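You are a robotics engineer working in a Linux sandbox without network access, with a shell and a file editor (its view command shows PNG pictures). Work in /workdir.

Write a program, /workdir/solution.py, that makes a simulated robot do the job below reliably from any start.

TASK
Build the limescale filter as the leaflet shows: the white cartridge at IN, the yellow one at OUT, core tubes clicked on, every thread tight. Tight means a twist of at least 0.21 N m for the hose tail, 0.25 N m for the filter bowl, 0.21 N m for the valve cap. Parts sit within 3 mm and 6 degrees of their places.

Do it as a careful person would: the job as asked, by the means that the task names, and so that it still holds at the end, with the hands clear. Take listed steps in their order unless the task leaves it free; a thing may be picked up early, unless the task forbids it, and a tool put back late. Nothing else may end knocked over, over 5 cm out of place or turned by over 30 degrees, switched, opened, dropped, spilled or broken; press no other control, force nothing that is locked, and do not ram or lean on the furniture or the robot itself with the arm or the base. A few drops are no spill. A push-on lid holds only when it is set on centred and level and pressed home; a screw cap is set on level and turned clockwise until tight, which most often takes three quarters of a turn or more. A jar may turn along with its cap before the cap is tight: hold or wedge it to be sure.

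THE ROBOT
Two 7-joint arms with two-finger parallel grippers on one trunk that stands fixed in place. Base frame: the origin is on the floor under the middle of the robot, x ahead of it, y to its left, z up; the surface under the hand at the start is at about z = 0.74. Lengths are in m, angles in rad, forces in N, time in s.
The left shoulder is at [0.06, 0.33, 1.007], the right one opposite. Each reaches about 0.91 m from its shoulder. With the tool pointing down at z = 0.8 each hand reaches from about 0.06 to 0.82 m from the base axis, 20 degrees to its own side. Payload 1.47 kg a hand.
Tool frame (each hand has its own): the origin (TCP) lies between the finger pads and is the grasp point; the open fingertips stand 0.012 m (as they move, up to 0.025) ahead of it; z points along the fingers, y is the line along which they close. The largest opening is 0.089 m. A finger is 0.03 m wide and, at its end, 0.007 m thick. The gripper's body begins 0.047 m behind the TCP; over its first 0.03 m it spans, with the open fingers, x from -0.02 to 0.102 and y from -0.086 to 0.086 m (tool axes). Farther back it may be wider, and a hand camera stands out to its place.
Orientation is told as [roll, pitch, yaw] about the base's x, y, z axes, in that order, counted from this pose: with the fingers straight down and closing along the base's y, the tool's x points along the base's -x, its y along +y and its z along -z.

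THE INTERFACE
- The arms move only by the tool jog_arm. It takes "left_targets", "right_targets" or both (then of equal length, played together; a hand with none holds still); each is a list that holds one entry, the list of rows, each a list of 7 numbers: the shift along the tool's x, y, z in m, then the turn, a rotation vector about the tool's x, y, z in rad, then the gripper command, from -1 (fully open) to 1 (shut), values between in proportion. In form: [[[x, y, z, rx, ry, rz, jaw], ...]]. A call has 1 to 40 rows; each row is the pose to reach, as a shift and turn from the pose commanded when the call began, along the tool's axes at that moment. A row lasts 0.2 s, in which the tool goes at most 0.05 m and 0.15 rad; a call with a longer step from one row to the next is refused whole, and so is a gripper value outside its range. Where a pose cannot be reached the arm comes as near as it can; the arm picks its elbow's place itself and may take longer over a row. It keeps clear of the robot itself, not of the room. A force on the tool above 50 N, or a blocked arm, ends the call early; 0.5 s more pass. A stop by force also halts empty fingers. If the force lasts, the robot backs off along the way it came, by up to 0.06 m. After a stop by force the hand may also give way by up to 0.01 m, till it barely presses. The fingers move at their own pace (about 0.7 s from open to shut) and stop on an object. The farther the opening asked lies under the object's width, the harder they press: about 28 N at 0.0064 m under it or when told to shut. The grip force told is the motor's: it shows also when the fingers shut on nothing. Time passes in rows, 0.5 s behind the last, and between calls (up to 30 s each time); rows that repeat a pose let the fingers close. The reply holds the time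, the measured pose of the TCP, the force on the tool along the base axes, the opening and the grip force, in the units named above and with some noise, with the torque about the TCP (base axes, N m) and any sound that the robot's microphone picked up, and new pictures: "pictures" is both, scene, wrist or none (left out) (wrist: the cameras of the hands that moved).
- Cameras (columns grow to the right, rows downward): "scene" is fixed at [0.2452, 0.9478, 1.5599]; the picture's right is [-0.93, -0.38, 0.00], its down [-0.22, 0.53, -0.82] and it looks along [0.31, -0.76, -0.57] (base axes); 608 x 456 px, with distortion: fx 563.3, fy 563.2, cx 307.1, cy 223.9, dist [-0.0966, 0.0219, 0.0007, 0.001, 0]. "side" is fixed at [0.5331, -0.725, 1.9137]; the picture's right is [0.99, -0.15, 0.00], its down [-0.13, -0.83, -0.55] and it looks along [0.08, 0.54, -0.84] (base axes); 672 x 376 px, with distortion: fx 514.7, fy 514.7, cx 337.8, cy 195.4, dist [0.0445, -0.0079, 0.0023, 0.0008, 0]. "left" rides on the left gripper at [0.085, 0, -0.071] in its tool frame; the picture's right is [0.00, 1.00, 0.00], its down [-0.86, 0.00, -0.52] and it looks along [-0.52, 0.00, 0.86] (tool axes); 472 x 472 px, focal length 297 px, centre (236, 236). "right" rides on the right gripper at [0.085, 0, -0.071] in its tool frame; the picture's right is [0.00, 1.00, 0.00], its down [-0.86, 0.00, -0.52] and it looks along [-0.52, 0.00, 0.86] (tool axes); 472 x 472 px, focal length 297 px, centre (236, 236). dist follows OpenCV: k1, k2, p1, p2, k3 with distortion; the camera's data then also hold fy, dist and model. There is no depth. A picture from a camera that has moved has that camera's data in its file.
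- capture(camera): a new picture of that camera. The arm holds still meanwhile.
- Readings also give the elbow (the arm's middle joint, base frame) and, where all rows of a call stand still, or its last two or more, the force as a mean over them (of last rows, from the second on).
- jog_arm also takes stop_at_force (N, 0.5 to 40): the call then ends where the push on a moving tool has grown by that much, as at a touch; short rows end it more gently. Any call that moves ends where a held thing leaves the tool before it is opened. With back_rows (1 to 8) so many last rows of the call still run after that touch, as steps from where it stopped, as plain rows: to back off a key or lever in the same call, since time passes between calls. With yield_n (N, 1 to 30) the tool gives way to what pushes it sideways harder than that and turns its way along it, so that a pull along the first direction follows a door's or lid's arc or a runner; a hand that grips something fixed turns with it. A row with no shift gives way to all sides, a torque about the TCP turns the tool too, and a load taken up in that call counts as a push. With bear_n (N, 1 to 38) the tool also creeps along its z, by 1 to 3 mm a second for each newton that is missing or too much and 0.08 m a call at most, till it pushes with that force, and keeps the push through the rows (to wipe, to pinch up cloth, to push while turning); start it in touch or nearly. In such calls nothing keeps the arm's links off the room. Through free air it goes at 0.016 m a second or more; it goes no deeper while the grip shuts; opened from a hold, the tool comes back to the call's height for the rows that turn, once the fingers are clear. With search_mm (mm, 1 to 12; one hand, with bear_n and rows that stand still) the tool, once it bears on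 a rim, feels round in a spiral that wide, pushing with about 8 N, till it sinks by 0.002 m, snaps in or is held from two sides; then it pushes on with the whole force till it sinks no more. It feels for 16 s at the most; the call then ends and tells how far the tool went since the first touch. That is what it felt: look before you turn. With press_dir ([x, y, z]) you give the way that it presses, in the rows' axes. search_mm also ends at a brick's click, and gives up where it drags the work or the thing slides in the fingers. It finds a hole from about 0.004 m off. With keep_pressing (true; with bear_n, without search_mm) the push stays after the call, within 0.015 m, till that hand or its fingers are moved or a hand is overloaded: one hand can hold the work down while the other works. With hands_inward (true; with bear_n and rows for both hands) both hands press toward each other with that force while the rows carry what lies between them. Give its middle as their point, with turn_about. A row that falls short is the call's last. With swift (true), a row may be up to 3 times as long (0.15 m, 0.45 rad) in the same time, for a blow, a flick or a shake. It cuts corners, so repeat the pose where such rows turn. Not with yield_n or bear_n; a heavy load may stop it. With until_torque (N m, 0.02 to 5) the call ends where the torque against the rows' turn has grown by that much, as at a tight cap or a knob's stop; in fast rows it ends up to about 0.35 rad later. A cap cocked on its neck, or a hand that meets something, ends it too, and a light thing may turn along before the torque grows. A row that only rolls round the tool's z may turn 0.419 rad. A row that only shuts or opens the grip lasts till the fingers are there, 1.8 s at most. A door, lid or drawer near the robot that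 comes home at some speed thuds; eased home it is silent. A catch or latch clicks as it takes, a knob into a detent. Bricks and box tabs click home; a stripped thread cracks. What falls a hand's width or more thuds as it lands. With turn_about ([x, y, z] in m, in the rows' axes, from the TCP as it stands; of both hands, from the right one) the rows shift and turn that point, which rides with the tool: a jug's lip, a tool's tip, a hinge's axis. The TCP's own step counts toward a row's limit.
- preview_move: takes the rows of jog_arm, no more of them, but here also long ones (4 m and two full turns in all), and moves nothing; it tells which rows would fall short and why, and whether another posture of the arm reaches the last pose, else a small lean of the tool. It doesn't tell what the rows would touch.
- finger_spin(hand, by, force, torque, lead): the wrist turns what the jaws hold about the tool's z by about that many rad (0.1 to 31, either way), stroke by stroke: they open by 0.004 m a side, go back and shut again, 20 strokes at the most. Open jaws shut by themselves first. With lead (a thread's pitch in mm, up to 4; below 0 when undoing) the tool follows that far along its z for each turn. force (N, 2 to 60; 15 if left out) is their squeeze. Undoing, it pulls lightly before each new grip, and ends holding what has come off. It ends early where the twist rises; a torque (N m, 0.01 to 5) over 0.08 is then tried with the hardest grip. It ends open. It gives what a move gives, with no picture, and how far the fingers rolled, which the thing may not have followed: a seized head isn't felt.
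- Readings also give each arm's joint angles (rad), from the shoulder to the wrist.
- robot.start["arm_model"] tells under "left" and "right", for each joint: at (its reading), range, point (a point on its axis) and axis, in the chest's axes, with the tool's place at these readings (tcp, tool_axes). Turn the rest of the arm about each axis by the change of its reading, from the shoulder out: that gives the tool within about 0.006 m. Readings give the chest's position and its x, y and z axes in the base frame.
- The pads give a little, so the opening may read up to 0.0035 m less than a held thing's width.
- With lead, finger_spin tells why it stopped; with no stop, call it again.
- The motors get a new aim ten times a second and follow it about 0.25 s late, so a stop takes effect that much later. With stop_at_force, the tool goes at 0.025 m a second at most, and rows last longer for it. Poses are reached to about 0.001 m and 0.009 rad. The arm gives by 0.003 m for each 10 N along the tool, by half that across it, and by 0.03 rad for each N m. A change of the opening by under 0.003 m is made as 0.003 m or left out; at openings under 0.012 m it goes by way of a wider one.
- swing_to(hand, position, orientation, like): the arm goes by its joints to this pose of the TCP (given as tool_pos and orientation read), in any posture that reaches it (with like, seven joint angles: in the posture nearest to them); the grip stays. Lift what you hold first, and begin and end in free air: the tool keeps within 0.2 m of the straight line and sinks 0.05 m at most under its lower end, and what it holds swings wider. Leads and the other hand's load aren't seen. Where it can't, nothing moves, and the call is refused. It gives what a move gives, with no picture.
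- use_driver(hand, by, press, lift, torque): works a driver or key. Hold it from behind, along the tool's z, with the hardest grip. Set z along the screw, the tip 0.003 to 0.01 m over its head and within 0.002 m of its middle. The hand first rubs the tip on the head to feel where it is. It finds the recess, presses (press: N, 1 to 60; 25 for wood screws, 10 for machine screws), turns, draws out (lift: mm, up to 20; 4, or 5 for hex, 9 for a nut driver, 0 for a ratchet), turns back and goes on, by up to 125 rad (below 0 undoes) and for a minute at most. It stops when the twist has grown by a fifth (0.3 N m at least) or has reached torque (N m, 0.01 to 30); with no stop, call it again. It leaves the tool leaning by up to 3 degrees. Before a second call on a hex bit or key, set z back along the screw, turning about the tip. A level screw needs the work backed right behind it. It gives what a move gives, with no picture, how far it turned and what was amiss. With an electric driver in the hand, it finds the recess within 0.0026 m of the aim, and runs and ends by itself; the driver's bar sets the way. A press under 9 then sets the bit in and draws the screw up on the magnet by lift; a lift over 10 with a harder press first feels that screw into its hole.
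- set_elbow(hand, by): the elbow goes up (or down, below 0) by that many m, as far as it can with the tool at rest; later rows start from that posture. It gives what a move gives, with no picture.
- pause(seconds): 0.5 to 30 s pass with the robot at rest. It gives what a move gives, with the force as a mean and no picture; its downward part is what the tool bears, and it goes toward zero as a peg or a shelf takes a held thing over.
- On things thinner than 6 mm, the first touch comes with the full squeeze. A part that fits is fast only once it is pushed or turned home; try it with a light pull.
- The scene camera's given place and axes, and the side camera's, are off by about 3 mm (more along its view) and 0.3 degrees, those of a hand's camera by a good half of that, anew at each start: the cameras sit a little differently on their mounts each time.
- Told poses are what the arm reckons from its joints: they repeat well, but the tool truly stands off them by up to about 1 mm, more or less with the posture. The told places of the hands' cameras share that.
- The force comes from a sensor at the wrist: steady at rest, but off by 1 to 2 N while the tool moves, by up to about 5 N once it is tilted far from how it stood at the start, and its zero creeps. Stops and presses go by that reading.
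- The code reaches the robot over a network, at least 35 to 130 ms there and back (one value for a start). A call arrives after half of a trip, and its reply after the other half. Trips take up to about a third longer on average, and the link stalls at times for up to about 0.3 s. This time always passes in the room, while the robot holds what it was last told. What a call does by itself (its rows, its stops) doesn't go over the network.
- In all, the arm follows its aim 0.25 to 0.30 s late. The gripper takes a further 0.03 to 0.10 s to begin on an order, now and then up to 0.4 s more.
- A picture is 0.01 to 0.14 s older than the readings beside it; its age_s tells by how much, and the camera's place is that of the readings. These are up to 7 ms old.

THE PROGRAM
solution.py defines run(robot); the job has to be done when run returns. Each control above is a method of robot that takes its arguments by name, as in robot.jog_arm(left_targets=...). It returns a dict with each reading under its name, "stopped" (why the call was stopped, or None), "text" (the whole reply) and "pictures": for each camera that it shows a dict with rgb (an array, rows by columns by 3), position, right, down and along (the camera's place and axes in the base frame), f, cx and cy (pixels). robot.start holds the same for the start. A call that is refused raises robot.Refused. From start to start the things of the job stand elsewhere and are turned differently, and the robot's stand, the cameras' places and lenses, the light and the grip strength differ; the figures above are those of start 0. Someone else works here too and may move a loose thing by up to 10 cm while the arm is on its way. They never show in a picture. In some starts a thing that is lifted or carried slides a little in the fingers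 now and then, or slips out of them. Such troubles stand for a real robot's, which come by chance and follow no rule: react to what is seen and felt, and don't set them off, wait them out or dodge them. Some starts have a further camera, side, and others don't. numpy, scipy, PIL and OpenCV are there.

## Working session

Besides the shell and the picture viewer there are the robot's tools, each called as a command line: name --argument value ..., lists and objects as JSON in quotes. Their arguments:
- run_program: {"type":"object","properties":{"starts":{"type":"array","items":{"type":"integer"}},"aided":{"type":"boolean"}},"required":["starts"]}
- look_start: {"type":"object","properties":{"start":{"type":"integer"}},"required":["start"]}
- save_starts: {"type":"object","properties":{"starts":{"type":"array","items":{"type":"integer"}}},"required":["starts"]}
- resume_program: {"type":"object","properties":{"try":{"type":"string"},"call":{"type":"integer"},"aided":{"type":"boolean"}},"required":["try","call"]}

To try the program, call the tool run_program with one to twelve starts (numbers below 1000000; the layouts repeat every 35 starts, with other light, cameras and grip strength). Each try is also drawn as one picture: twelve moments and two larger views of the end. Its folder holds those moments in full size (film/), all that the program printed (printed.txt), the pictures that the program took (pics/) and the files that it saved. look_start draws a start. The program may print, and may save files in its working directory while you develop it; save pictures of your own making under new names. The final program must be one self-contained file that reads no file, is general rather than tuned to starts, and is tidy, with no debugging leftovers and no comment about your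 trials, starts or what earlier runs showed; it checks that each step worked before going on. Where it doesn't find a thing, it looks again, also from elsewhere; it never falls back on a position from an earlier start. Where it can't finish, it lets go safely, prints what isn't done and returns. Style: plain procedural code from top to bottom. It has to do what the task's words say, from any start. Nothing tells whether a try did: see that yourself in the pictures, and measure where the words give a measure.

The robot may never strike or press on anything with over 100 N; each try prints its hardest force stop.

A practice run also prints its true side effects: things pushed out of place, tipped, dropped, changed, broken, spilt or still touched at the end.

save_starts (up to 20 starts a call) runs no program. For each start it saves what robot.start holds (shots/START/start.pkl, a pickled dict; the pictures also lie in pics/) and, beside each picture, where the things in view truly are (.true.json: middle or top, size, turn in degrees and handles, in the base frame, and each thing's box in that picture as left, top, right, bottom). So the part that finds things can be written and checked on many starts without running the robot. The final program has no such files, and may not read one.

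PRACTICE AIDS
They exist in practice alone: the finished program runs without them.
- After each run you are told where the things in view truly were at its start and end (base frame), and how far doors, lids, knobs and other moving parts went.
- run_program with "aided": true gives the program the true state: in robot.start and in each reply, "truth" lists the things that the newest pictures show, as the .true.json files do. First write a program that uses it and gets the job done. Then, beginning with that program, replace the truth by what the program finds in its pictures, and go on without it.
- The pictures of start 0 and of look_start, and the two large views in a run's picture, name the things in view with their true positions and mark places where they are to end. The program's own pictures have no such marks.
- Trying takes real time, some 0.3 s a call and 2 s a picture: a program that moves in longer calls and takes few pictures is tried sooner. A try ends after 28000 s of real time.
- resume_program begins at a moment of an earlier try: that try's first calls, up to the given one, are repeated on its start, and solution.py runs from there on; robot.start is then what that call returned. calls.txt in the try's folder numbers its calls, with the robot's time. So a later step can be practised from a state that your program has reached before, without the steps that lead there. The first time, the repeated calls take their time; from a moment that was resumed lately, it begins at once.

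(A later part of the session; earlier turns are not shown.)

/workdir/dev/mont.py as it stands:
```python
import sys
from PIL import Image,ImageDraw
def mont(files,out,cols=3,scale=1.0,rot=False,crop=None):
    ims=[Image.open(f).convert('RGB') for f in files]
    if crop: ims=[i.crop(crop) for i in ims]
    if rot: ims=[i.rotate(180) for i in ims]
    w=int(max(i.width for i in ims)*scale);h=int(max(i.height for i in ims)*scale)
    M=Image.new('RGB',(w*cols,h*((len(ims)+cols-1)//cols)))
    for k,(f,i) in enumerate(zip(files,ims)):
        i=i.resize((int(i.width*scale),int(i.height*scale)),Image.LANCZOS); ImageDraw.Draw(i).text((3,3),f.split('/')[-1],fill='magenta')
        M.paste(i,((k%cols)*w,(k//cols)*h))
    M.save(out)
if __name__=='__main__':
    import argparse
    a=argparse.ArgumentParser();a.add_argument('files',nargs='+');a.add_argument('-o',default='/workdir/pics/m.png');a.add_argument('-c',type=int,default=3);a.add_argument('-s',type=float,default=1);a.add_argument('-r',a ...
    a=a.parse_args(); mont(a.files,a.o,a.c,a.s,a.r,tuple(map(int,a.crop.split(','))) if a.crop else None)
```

run_program --starts '[0]'

```text
start 0: the program ran to its end; ended at 55 s after 30 calls; force stops 0; side effects: none; picture: runs/004_start0/film.png
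truly, at the start (base frame, m): filter head middle [0.701, -0.018, 0.772], turned -90.0 degrees; mesh strainer middle [0.552, 0.112, 0.758], turned 85.0 degrees; bowl gasket middle [0.69, 0.282, 0.757], turned -90.0 degrees; string cartridge middle [0.65, -0.245, 0.779], turned 117.0 degrees; centring ring middle [0.605, 0.282, 0.753], turned -90.0 degrees; mesh strainer middle [0.478, 0.018, 0.751], turned 45.0 degrees; bowl gasket middle [0.69, -0.318, 0.757], turned -90.0 degrees; crystal cartridge middle [0.68, 0.192, 0.779], turned -90.0 degrees; centring ring middle [0.537, -0.334, 0.753], turned -35.0 degrees; bypass valve middle [0.581, 0.103, 0.759], turned -35.0 degrees; hose tail middle [0.444, -0.035, 0.756], turned 83.0 degrees; core tube middle [0.605, 0.197, 0.784], turned -90.0 degrees; filter bowl middle [0.765, 0.217, 0.786], turned -90.0 degrees; hose tail middle [0.554, -0.146, 0.763], turned 91.0 degrees; core tube middle [0.605, -0.233, 0.784], turned -90.0 degrees; filter bowl middle [0.771, -0.293, 0.774], turned -97.0 degrees
truly, at the end (base frame, m): filter head middle [0.701, -0.018, 0.772], turned -90.0 degrees; mesh strainer middle [0.552, 0.112, 0.758], turned 85.0 degrees; bowl gasket middle [0.69, 0.282, 0.757], turned -90.0 degrees; string cartridge middle [0.65, -0.245, 0.779], turned 117.0 degrees; centring ring middle [0.605, 0.282, 0.753], turned -90.0 degrees; mesh strainer middle [0.478, 0.018, 0.751], turned 45.0 degrees; bowl gasket middle [0.69, -0.318, 0.757], turned -90.0 degrees; crystal cartridge middle [0.68, 0.192, 0.779], turned -90.0 degrees; centring ring middle [0.537, -0.334, 0.753], turned -35.0 degrees; bypass valve middle [0.581, 0.103, 0.759], turned -35.0 degrees; hose tail middle [0.444, -0.035, 0.756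], turned 83.0 degrees; core tube middle [0.605, 0.197, 0.784], turned -90.0 degrees; filter bowl middle [0.765, 0.217, 0.786], turned -90.0 degrees; hose tail middle [0.554, -0.146, 0.763], turned 91.0 degrees; core tube middle [0.605, -0.233, 0.784], turned -90.0 degrees; filter bowl middle [0.771, -0.293, 0.774], turned -97.0 degrees
0.8812] [0.0, 0.0, 0.502] F [-0.1, 0.1, 0.3] T [-0.03, -0.01, -0.01] gap 0.0888 0.1 stop None
[0.683 0.018 0.881] t 7.2 left [0.6822, 0.0186, 0.8812] [0.0, 0.0, 1.002] F [0.1, 0.1, -0.3] T [-0.02, 0.03, 0.01] gap 0.0888 0.0 stop None
[0.69  0.016 0.881] t 8.9 left [0.6907, 0.0159, 0.8818] [0.0, -0.002, 1.601] F [-0.1, 0.0, 0.2] T [0.0, -0.02, 0.0] gap 0.0888 0.0 stop None
[0.69  0.049 0.94 ] t 10.3 left [0.69, 0.0495, 0.9403] [0.0, 0.305, 1.597] F [-0.2, 0.5, 0.1] T [-0.05, -0.03, 0.0] gap 0.0888 0.0 stop None
[0.617 0.    0.886] t 14.6 left [0.6178, 0.0012, 0.886] [0.0, -0.4, 0.0] F [0.2, 0.0, 0.1] T [-0.01, 0.04, 0.0] gap 0.0888 0.1 stop None
[0.642 0.2   0.87 ] t 16.5 left [0.6419, 0.1999, 0.8701] [0.002, -0.304, -0.002] F [0.5, 0.0, 0.3] T [-0.01, 0.08, 0.0] gap 0.0888 0.1 stop None
[0.68  0.184 0.88 ] t 18.9 left [0.6802, 0.1843, 0.8797] [0.004, 0.0, 1.005] F [0.1, -0.1, 0.0] T [0.0, 0.02, 0.0] gap 0.0888 0.0 stop None
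[ 0.676 -0.06   0.881] t 24.9 right [0.6769, -0.0602, 0.8821] [0.0, -0.001, -0.001] F [0.0, 0.1, 0.2] T [-0.02, 0.0, 0.0] gap 0.0888 0.2 stop None
[ 0.679 -0.052  0.881] t 26.7 right [0.6782, -0.0518, 0.8814] [0.002, 0.0, -0.6] F [-0.2, 0.1, -0.1] T [-0.02, -0.02, -0.01] gap 0.0888 0.0 stop None
[ 0.685 -0.047  0.881] t 28.5 right [0.6853, -0.0476, 0.8812] [0.001, 0.005, -1.201] F [-0.2, 0.2, 0.0] T [-0.04, -0.02, 0.0] gap 0.0888 0.1 stop None
[ 0.632 -0.25   0.87 ] t 31.1 right [0.6319, -0.2501, 0.871] [-0.007, -0.297, 0.005] F [-0.2, 0.0, -0.2] T [0.01, -0.02, 0.0] gap 0.0888 0.1 stop None
[ 0.745 -0.29   0.845] t 32.5 right [0.7446, -0.2899, 0.8456] [0.0, -0.3, 0.002] F [-0.4, 0.2, 0.1] T [-0.03, -0.04, -0.01] gap 0.0888 0.0 stop None
[ 0.764 -0.281  0.849] t 34.9 right [0.7641, -0.2816, 0.8484] [0.0, -0.101, -1.001] F [-0.1, 0.0, 0.0] T [-0.01, -0.01, 0.0] gap 0.0888 0.1 stop None
[ 0.551 -0.146  0.837] t 39.0 right [0.5507, -0.1461, 0.8374] [-0.002, 0.003, 0.004] F [-0.3, -0.1, 0.1] T [-0.01, -0.05, 0.0] gap 0.0888 0.1 stop None
 t 46.7 left [0.4495, 0.1039, 1.138] [-0.108, -0.811, -1.321] F [0.5, 0.8, -0.1] T [-0.1, 0.06, -0.09] gap 0.0888 0.2 stop None
 t 49.9 right [0.4501, -0.1493, 0.9997] [-0.003, 0.002, -1.564] F [-0.1, -0.1, 0.0] T [0.02, -0.02, 0.0] gap 0.0888 0.2 stop None
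 t 51.4 right [0.4497, -0.1499, 1.0005] [0.001, -0.001, -1.573] F [-0.1, 0.1, 0.0] T [-0.01, -0.01, 0.0] gap 0.0195 0.1 stop None
 t 55.0 right [0.4507, -0.1502, 0.9] [0.004, 0.0, -0.003] F [0.0, 0.1, 0.0] T [-0.01, -0.01, 0.01] gap 0.0195 0.0 stop None
```

```bash
cd /workdir/runs/004_start0/pics; ls *.png | tr '\n' ' '; ls -la --time-style=full-iso | awk '{print $7,$9}' | grep png | sort | head -30 | cut -c1-60| tr '\n' ' '; python3 /workdir/dev/mont.py $(ls *.png | tail -9) -r -s 1.2 -c 3
```

```text
000_left.png 000_right.png 000_scene.png 000_side.png 002_left.png 003_left.png 005_left.png 006_left.png 007_left.png 010_left.png 011_left.png 012_left.png 015_right.png 017_right.png 018_right.png 019_right.png 021_right.png 022_right.png 025_right.png 030_left.png 033_left.png 035_left.png 038_left.png 039_right.png 00:00:00.000000000 000_left.png 00:00:00.000000000 000_right.png 00:00:00.000000000 000_scene.png 00:00:00.000000000 000_side.png 00:00:00.000000000 002_left.png 00:00:00.000000000 003_left.png 00:00:00.000000000 005_left.png 00:00:00.000000000 006_left.png 00:00:00.000000000 007_left.png 00:00:00.000000000 010_left.png 00:00:00.000000000 011_left.png 00:00:00.000000000 012_left.png 00:00:00.000000000 015_right.png 00:00:00.000000000 017_right.png 00:00:00.000000000 018_right.png 00:00:00.000000000 019_right.png 00:00:00.000000000 021_right.png 00:00:00.000000000 022_right.png 00:00:00.000000000 025_right.png 00:00:00.000000000 030_left.png 00:00:00.000000000 033_left.png 00:00:00.000000000 035_left.png 00:00:00.000000000 038_left.png 00:00:00.000000000 039_right.png 
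```

View /workdir/pics/m.png

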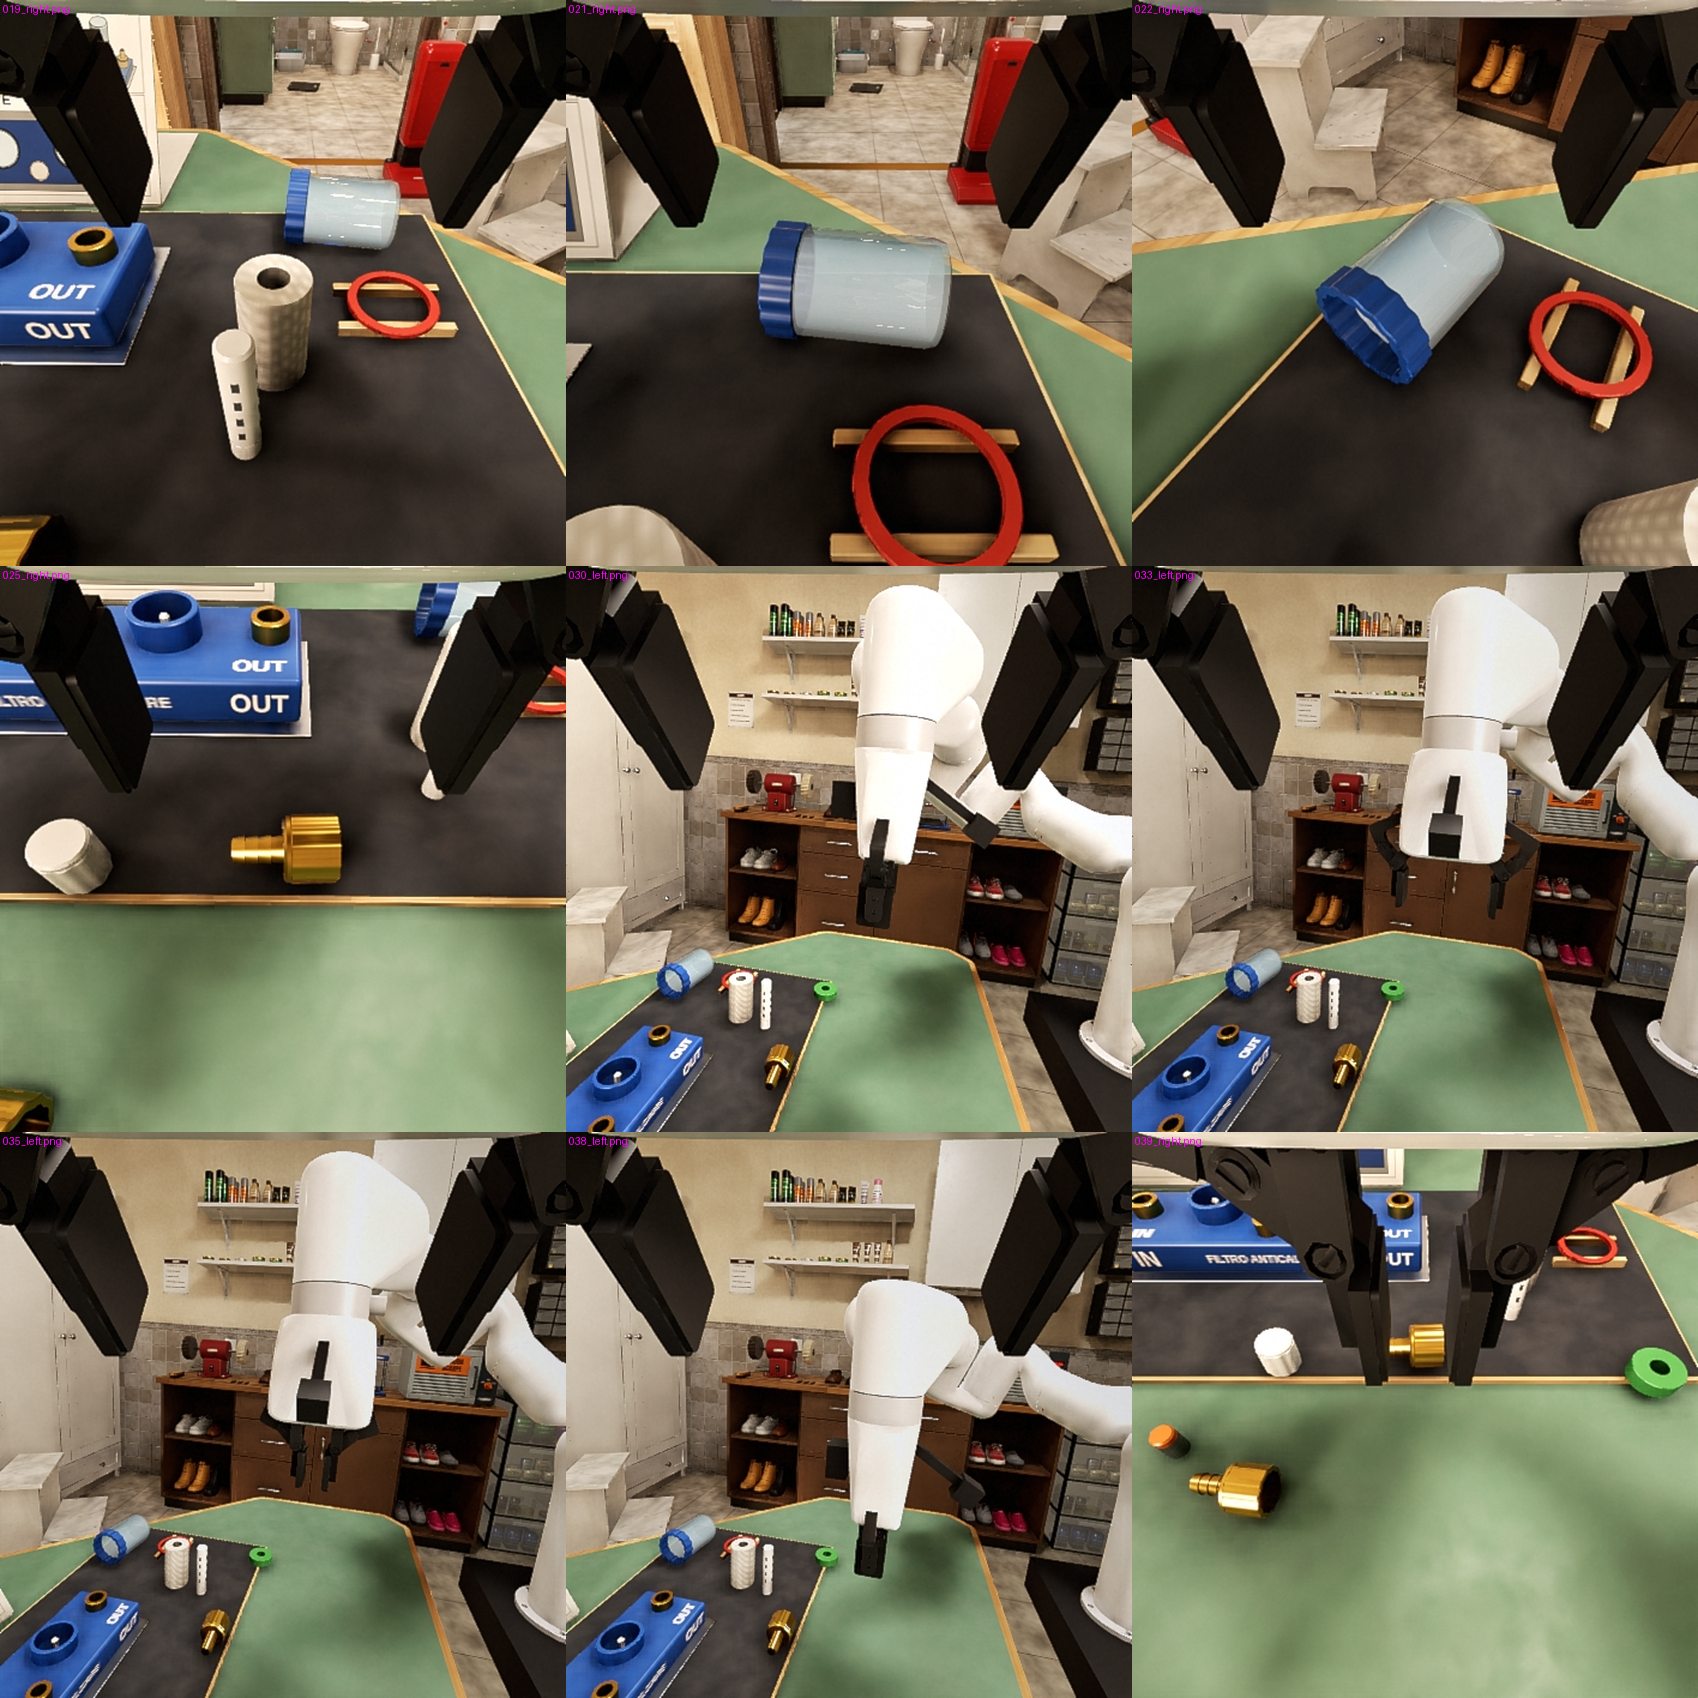

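```bash
cd /workdir; cat > dev/vis0.py <<'E'
import numpy as np, json, cv2
from PIL import Image
from scipy.spatial.transform import Rotation as Rot
R0=np.diag([-1.,1.,-1.])
def rpy(r=0,p=0,y=0): return Rot.from_euler('xyz',[r,p,y]).as_matrix()@R0
def load(f):
    d=json.load(open(f[:-4]+'.json')); d={k:(np.array(v) if isinstance(v,list) else v) for k,v in d.items()}
    d['rgb']=np.array(Image.open(f).convert('RGB')); return d
def proj(c,P):
    d=np.asarray(P)-c['position']; z=d@c['along']
    return np.stack([c['cx']+c['f']*(d@c['right'])/z,c['cy']+c['f']*(d@c['down'])/z],-1)
def ray(c,uv):
    uv=np.asarray(uv,float); return c['along']+((uv[...,0]-c['cx'])/c['f'])[...,None]*c['right']+((uv[...,1]-c['cy'])/c['f'])[...,None]*c['down']
def rect(c,o,a,b,ar,br,s=0.00025):
    A,B=np.meshgrid(np.arange(*ar,s),np.arange(*br,s))
    uv=proj(c,np.asarray(o)+A[...,None]*np.asarray(a)+B[...,None]*np.asarray(b)).astype(np.float32)-0.5
    return cv2.remap(c['rgb'],uv[...,0],uv[...,1],cv2.INTER_CUBIC)
def grid(im,ar,br,s,g=0.01,lab=2):
    im=im.copy()
    for k in range(int(np.ceil(ar[0]/g)),int(ar[1]/g)+1):
        x=int(round((k*g-ar[0])/s)); im[::4,min(x,im.shape[1]-1)]=(0,255,255) if k else (255,0,0)
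        if k%lab==0: cv2.putText(im,str(round(k*g*1000)),(x-8,10),0,0.35,(255,255,0))
    for k in range(int(np.ceil(br[0]/g)),int(br[1]/g)+1):
        y=int(round((k*g-br[0])/s)); im[min(y,im.shape[0]-1),::4]=(0,255,255) if k else (255,0,0)
        if k%lab==0: cv2.putText(im,str(round(k*g*1000)),(0,y+3),0,0.35,(255,255,0))
    return im
E
python3 - <<'E'
import sys; sys.path.insert(0,'dev')
from vis0 import *
P='runs/004_start0/pics/'
out=[]
for f,p,R,ax in [('030_left',[0.45,-0.15,1.0],rpy(),0),('038_left',[0.4507,-0.1502,0.9],rpy(0.004,0,-0.003),0),('033_left',[0.4501,-0.1493,0.9997],rpy(-0.003,0.002,-1.564),1),('035_left',[0.4497,-0.1499,1.0005],rpy(0,0,-1.573),1)]:
    c=load(P+f+'.png'); s=0.0005
    ar=(-0.1,0.12);br=(-0.33,0.04)
    im=rect(c,p,R[:,ax],R[:,2],ar,br,s); im=(255*(im/255.)**0.6).astype(np.uint8)
    out.append(grid(im,ar,br,s,0.02,1))
Image.fromarray(np.hstack(out)).save('pics/m.png')
E
```

```text
(no output)
```

View /workdir/pics/m.png

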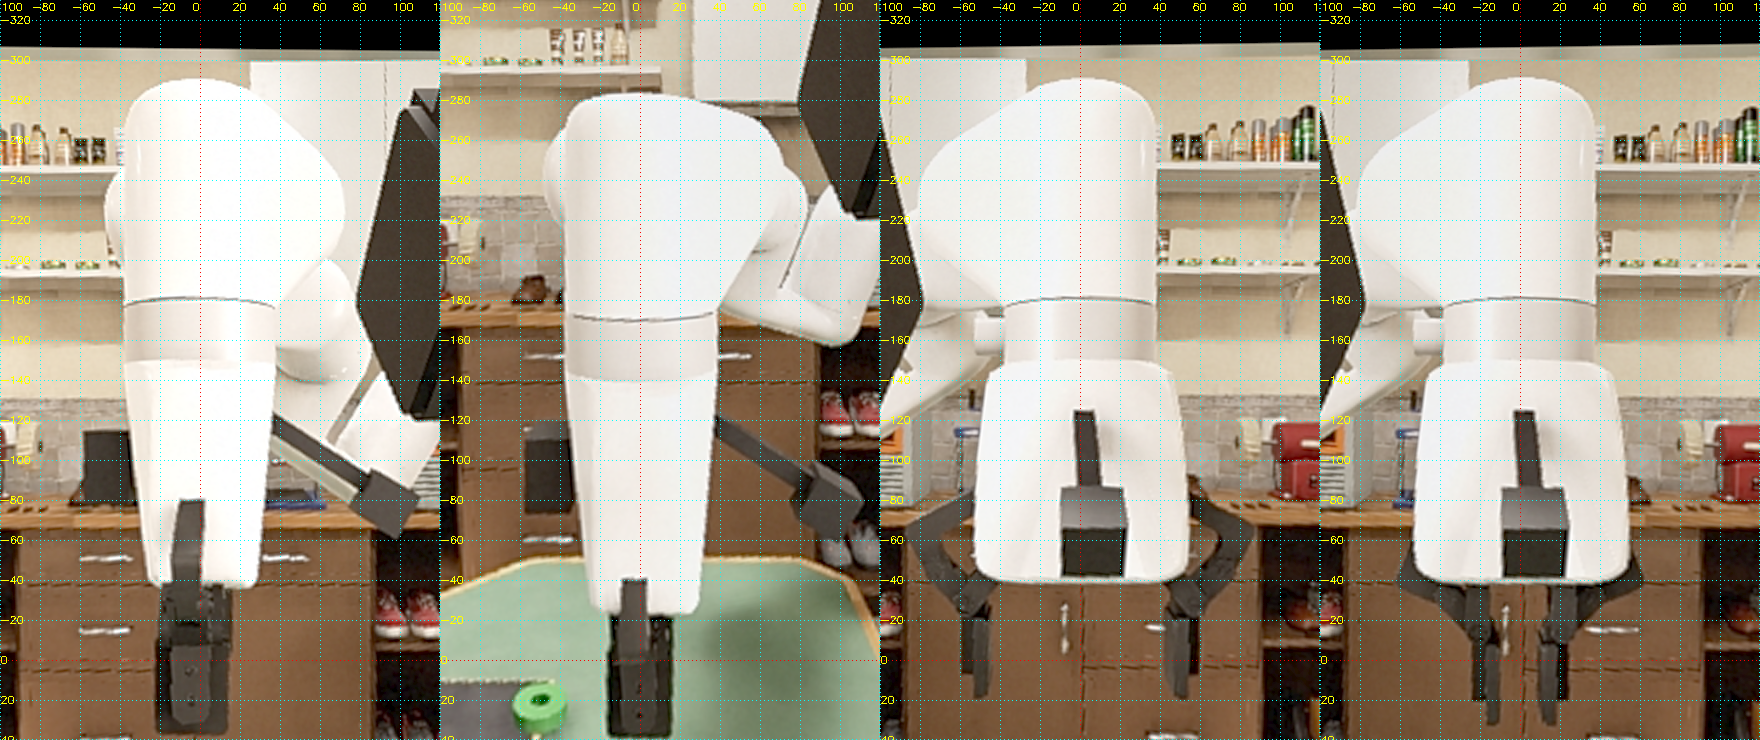

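```bash
cd /workdir; python3 - <<'E'
import sys; sys.path.insert(0,'dev')
from vis0 import *
out=[]
for f,z in [('runs/003_start0/pics/002_left.png',0.797),('runs/004_start0/pics/002_left.png',0.797),('runs/004_start0/pics/006_left.png',0.797)]:
    c=load(f); s=0.00022
    ar=(-0.17,0.17);br=(-0.06,0.07)
    im=rect(c,[0.701,-0.018,z],[0,-1,0],[-1,0,0],ar,br,s); im=(255*(im/255.)**0.7).astype(np.uint8)
    out.append(grid(im,ar,br,s,0.01,2))
Image.fromarray(np.vstack(out)).save('pics/m.png')
E
```

```text
(no output)
```

View /workdir/pics/m.png

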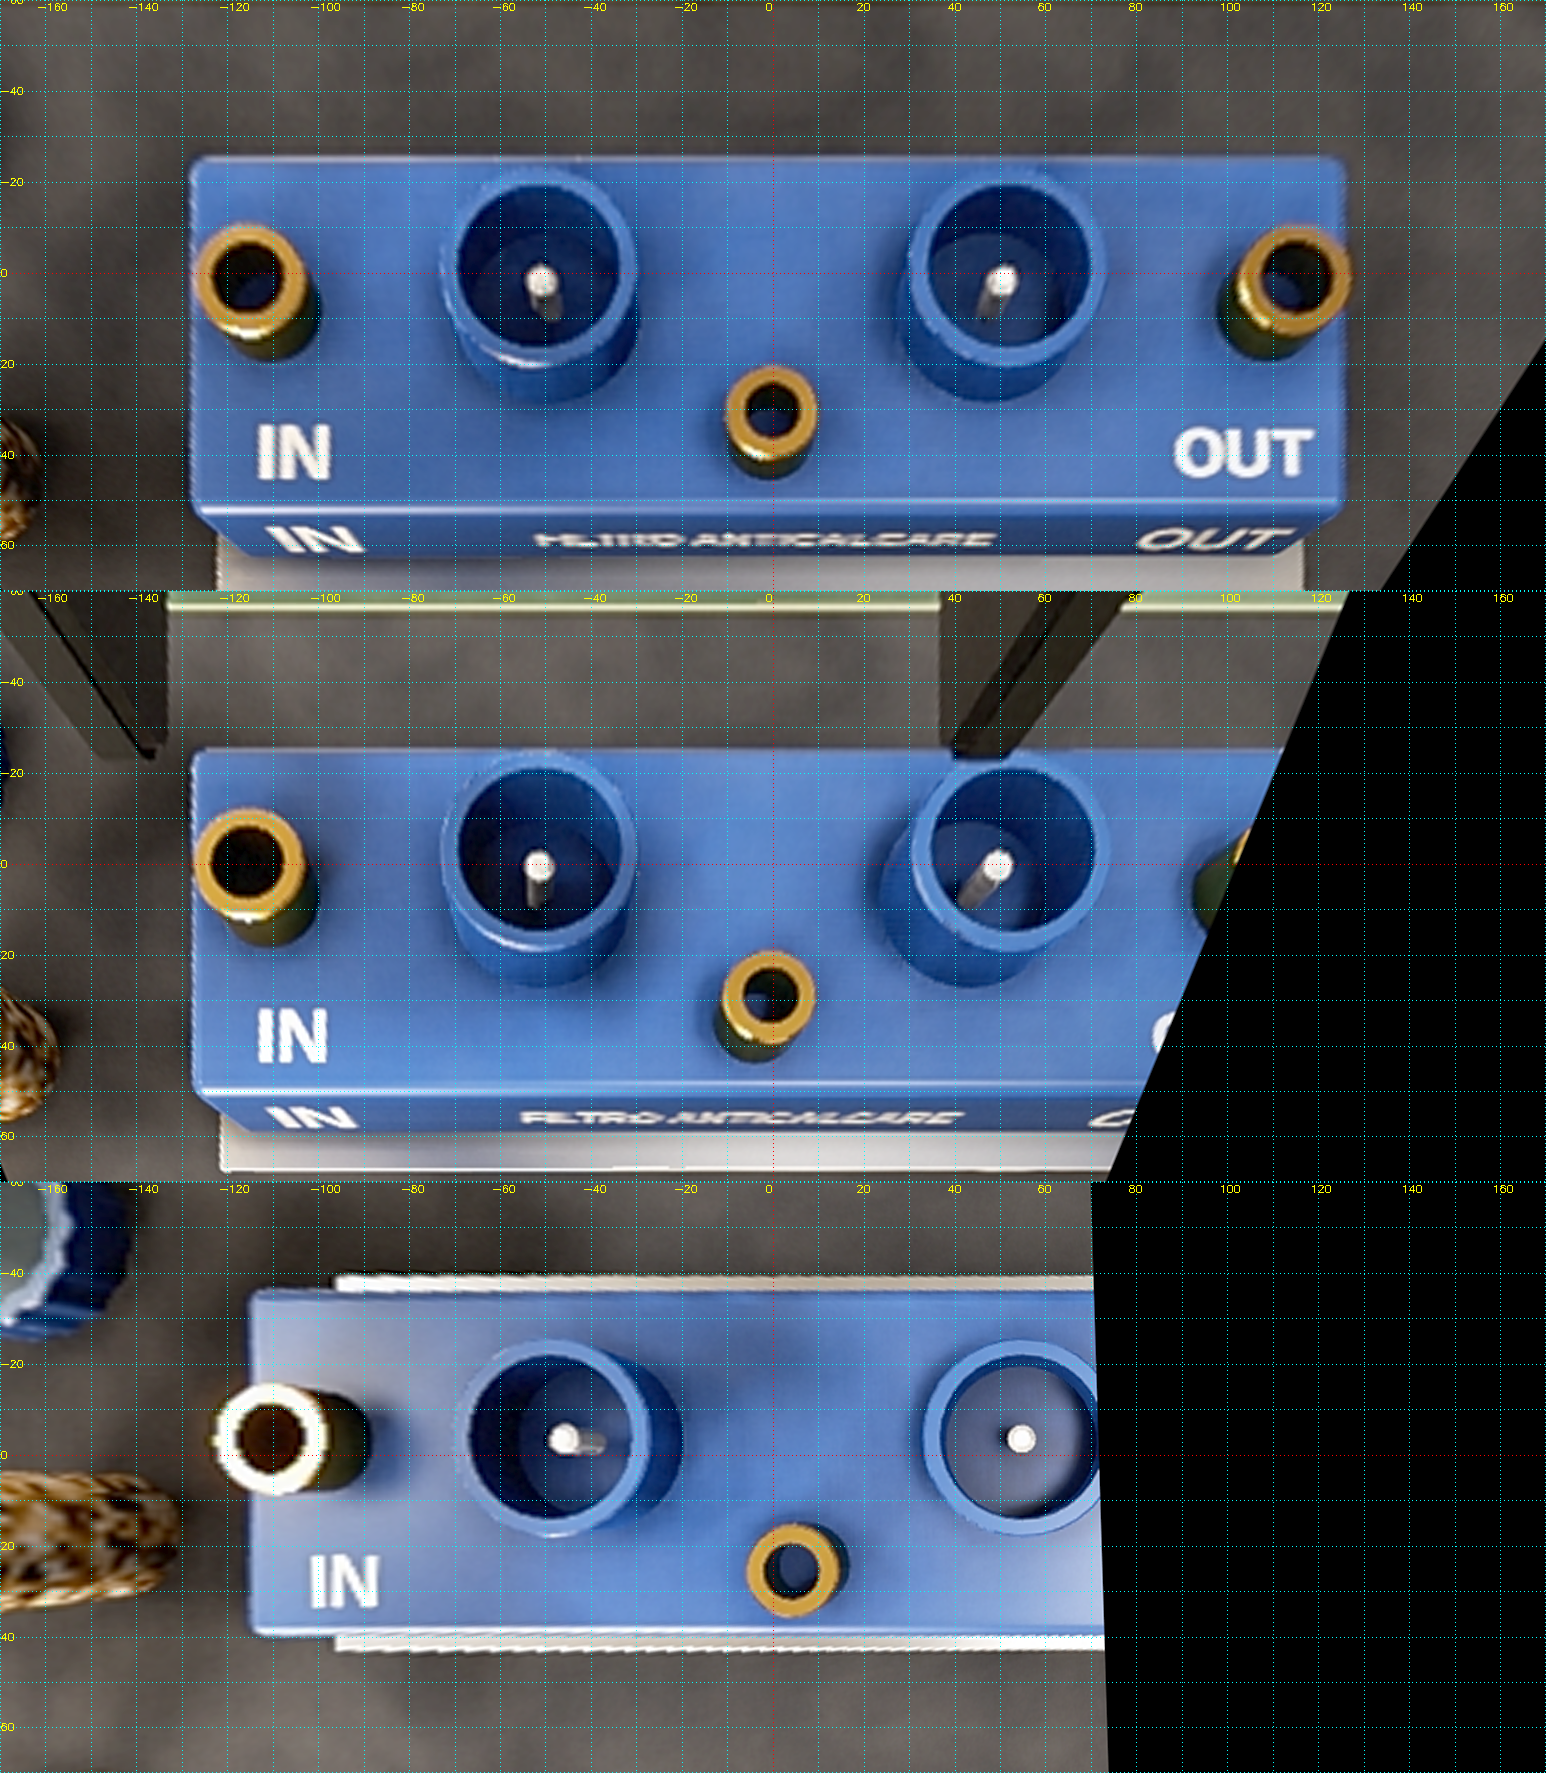

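```bash
cd /workdir; cat > dev/fit0.py <<'E'
import sys; sys.path.insert(0,'/workdir/dev')
from vis0 import *
from scipy.ndimage import map_coordinates
def view(f):
    c=load(f); c['axes']=np.stack([c['right'],c['down'],c['along']],1)
    u,_,vt=np.linalg.svd(c['axes']); c['axes']=u@vt
    c['img']=cv2.GaussianBlur(c['rgb'].astype(np.float32),(0,0),0.6); c['name']=f; c['hand']='left' if 'left' in f else 'right'
    return c
def corrected(c,k):
    return c['position']+c['axes']@k[:3], c['axes']@Rot.from_rotvec(k[3:]).as_matrix()
def pj(c,k,P):
    e,A=corrected(c,k); d=(P-e)@A
    return np.stack([c['cx']+c['f']*d[:,0]/d[:,2],c['cy']+c['f']*d[:,1]/d[:,2]],1)-0.5
def finger_mask():
    m=np.zeros((472,472),np.uint8)
    cv2.fillPoly(m,[np.array([[0,385],[86,281],[112,281],[131,315],[128,350],[60,472],[0,472]]),np.array([[472,385],[386,281],[360,281],[343,315],[346,350],[412,472],[472,472]])],1)
    m[455:]=1
    return m
FM=finger_mask()
def edges(c,uv,n,reach):
    t=np.arange(-reach-1,reach+1.01,0.5)
    q=(uv[:,None]+t[None,:,None]*n[:,None]).astype(np.float32)
    s=cv2.remap(c['img'],q[...,0],q[...,1],cv2.INTER_CUBIC,borderMode=cv2.BORDER_REPLICATE)
    g=np.linalg.norm(s[:,2:]-s[:,:-2],axis=2); t=t[1:-1]
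    peak=(g[:,1:-1]>=g[:,:-2])&(g[:,1:-1]>=g[:,2:])
    sc=peak*np.minimum(g[:,1:-1],60)*np.exp(-0.5*(t[1:-1]/reach*1.3)**2)
    i=sc.argmax(1)+1; r=np.arange(len(i)); a,b,d=g[r,i-1],g[r,i],g[r,i+1]
    off=t[i]+0.5*np.clip(0.5*(a-d)/np.minimum(a-2*b+d,-1e-6),-1,1)
    return off,np.clip((b-3)/20,0,1)*(sc.max(1)>0)
def solve(x,model,views,reaches,sig,x0=None,verbose=True):
    x=np.array(x,float); x0=x.copy() if x0 is None else x0; sig=np.array(sig,float)
    for reach in reaches:
        obs=[]
        for c in views:
            P,T,vis,k=model(x,c); uv=pj(c,k,P); t=pj(c,k,P+1e-4*T)-uv; t/=np.linalg.norm(t,axis=1)[:,None]+1e-12
            n=t[:,::-1]*[1,-1]; iu=np.clip(uv.round().astype(int),0,471)
            vis=vis&(uv.min(1)>3)&(uv.max(1)<468)&(FM[iu[:,1],iu[:,0]]==0)
            off,w=edges(c,uv,n,reach); obs.append((uv+off[:,None]*n,n,w*vis))
        def res(x):
            o=[]
            for c,(q,n,w) in zip(views,obs):
                P,T,vis,k=model(x,c); o.append(((pj(c,k,P)-q)*n).sum(1))
            return np.concatenate(o)
        W=np.concatenate([o[2] for o in obs]); r0=res(x)
        J=np.stack([(res(x+np.eye(len(x))[i]*sig[i]*1e-3)-r0)/1e-3 for i in range(len(x))],1)
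        d=np.zeros(len(x))
        for it in range(6):
            r=r0+J@d; w=W/(1+(r/(0.25*reach+0.1))**2)
            d=np.linalg.solve((J.T*w)@J+np.eye(len(x)),-(J.T*w)@r0-(x-x0)/sig)
        x=x+d*sig
        if verbose: print(reach,'rms',np.sqrt((w*r*r).sum()/w.sum()).round(3),int(w.sum()))
    return x
def draw(x,model,views,out,zoom=3,pad=15,cols=3,size=620):
    ims=[]
    for c in views:
        P,T,vis,k=model(x,c); uv=pj(c,k,P)[vis]; uv=uv[(uv.min(1)>0)&(uv.max(1)<472)]
        if not len(uv): continue
        m=(uv.min(0)+uv.max(0))/2; h=(uv.max(0)-uv.min(0)).max()/2+pad; z=size/2/h
        M=np.array([[-z,0,size/2+z*m[0]],[0,-z,size/2+z*m[1]]])
        im=cv2.warpAffine(c['rgb'],M,(size,size),flags=cv2.INTER_CUBIC); im=(255*(im/255.)**0.7).astype(np.uint8)
        for p in uv@M[:,:2].T+M[:,2]: cv2.circle(im,tuple((p*16).round().astype(int)),14,(255,0,255),-1,cv2.LINE_AA,4)
        ims.append(im)
    while len(ims)%cols: ims.append(ims[0]*0)
    Image.fromarray(np.vstack([np.hstack(ims[i:i+cols]) for i in range(0,len(ims),cols)])).save(out)
def circle(c,r,n=32):
    a=np.arange(n)*2*np.pi/n; e=np.stack([np.cos(a),np.sin(a),0*a],1)
    return np.array(c)+r*e, np.stack([-e[:,1],e[:,0],0*a],1)
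def line(a,b,n=20):
    a,b=np.array(a),np.array(b); return a+np.linspace(0.08,0.92,n)[:,None]*(b-a), np.tile((b-a)/np.linalg.norm(b-a),(n,1))
E
cat > dev/headfit.py <<'E'
from fit0 import *
import glob
names='x y yaw z port neck vy rp rpi rn rni rv rvi rpin zn zv zpin ztop L W Lp Wp zp'.split()
x0=[0.701,-0.018,-np.pi/2,0.797, .115,.051,-.030,.012,.0078,.0215,.018,.010,.006,.003,0,0,-0.003,-0.015,.13,.04,.145,.054,-0.047]
sig=[.003,.003,.01,.003]+[.002]*19
def model(x,c):
    d=dict(zip(names,x)); k=x[23:29] if c['hand']=='left' else x[29:35]
    L=[]
    for s in(-1,1):
        L+=[circle([s*d['port'],0,0],d['rp']),circle([s*d['port'],0,0],d['rpi'])]
        L+=[circle([s*d['neck'],0,d['zn']],d['rn']),circle([s*d['neck'],0,d['zn']],d['rni']),circle([s*d['neck'],0,d['zpin']],d['rpin'],12)]
    L+=[circle([0,d['vy'],d['zv']],d['rv']),circle([0,d['vy'],d['zv']],d['rvi'])]
    l,w,z=d['L'],d['W'],d['ztop']
    L+=[line([-l,w,z],[l,w,z]),line([-l,-w,z],[l,-w,z]),line([-l,-w,z],[-l,w,z],8),line([l,-w,z],[l,w,z],8)]
    l,w,z=d['Lp'],d['Wp'],d['zp']
    L+=[line([-l,-w,z],[l,-w,z]),line([-l,-w,z],[-l,-0.5*w,z],5),line([l,-w,z],[l,-0.5*w,z],5)]
    R=Rot.from_euler('z',d['yaw']).as_matrix()
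    P=np.vstack([a for a,b in L])@R.T+[d['x'],d['y'],d['z']]; T=np.vstack([b for a,b in L])@R.T
    return P,T,np.ones(len(P),bool),k
if __name__=='__main__':
    V=[view(f'/workdir/runs/004_start0/pics/{n}.png') for n in '002_left 003_left 005_left 006_left 007_left 010_left 015_right 017_right 018_right'.split()]+[view(f'/workdir/runs/003_start0/pics/{n}.png') for n in '002_left 012_left 013_left 014_left 017_left'.split()]
    x=np.array(x0+[0]*12); s=np.array(sig+([.002]*3+[.003]*3)*2)
    s1=s.copy(); s1[4:23]=1e-5
    x=solve(x,model,V,[8,8,6,5,4],s1)
    x=solve(x,model,V,[4,3,3,2,2,1.5,1.5],s,np.array(x0+[0]*12))
    print({n:round(v*1000,2) for n,v in zip(names,x)}); print((x[23:]*1000).round(2).reshape(2,6)); np.save('/workdir/dev/k0.npy',x[23:])
    draw(x,model,V[:1]+V[3:4]+V[7:8],'/workdir/pics/m.png')
E
cd dev; python3 headfit.py
```

```text
8 rms 1.678 2917
8 rms 1.606 3021
6 rms 1.392 2692
5 rms 1.26 2487
4 rms 1.109 2242
4 rms 0.867 2781
3 rms 0.705 2702
3 rms 0.635 2954
2 rms 0.424 2963
2 rms 0.411 3037
1.5 rms 0.37 2747
1.5 rms 0.369 2748
{'x': np.float64(705.27), 'y': np.float64(-19.07), 'yaw': np.float64(-1572.16), 'z': np.float64(791.92), 'port': np.float64(117.53), 'neck': np.float64(51.84), 'vy': np.float64(-29.79), 'rp': np.float64(12.4), 'rpi': np.float64(8.23), 'rn': np.float64(21.8), 'rni': np.float64(18.03), 'rv': np.float64(10.24), 'rvi': np.float64(6.35), 'rpin': np.float64(3.16), 'zn': np.float64(4.06), 'zv': np.float64(-0.19), 'zpin': np.float64(-0.97), 'ztop': np.float64(-18.51), 'L': np.float64(132.51), 'W': np.float64(41.96), 'Lp': np.float64(144.51), 'Wp': np.float64(57.69), 'zp': np.float64(-43.36)}
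[[-0.23  0.5   2.12 -1.44 -2.5   0.53]
 [ 2.61  1.6   3.01  0.69 -5.52 -0.29]]
```

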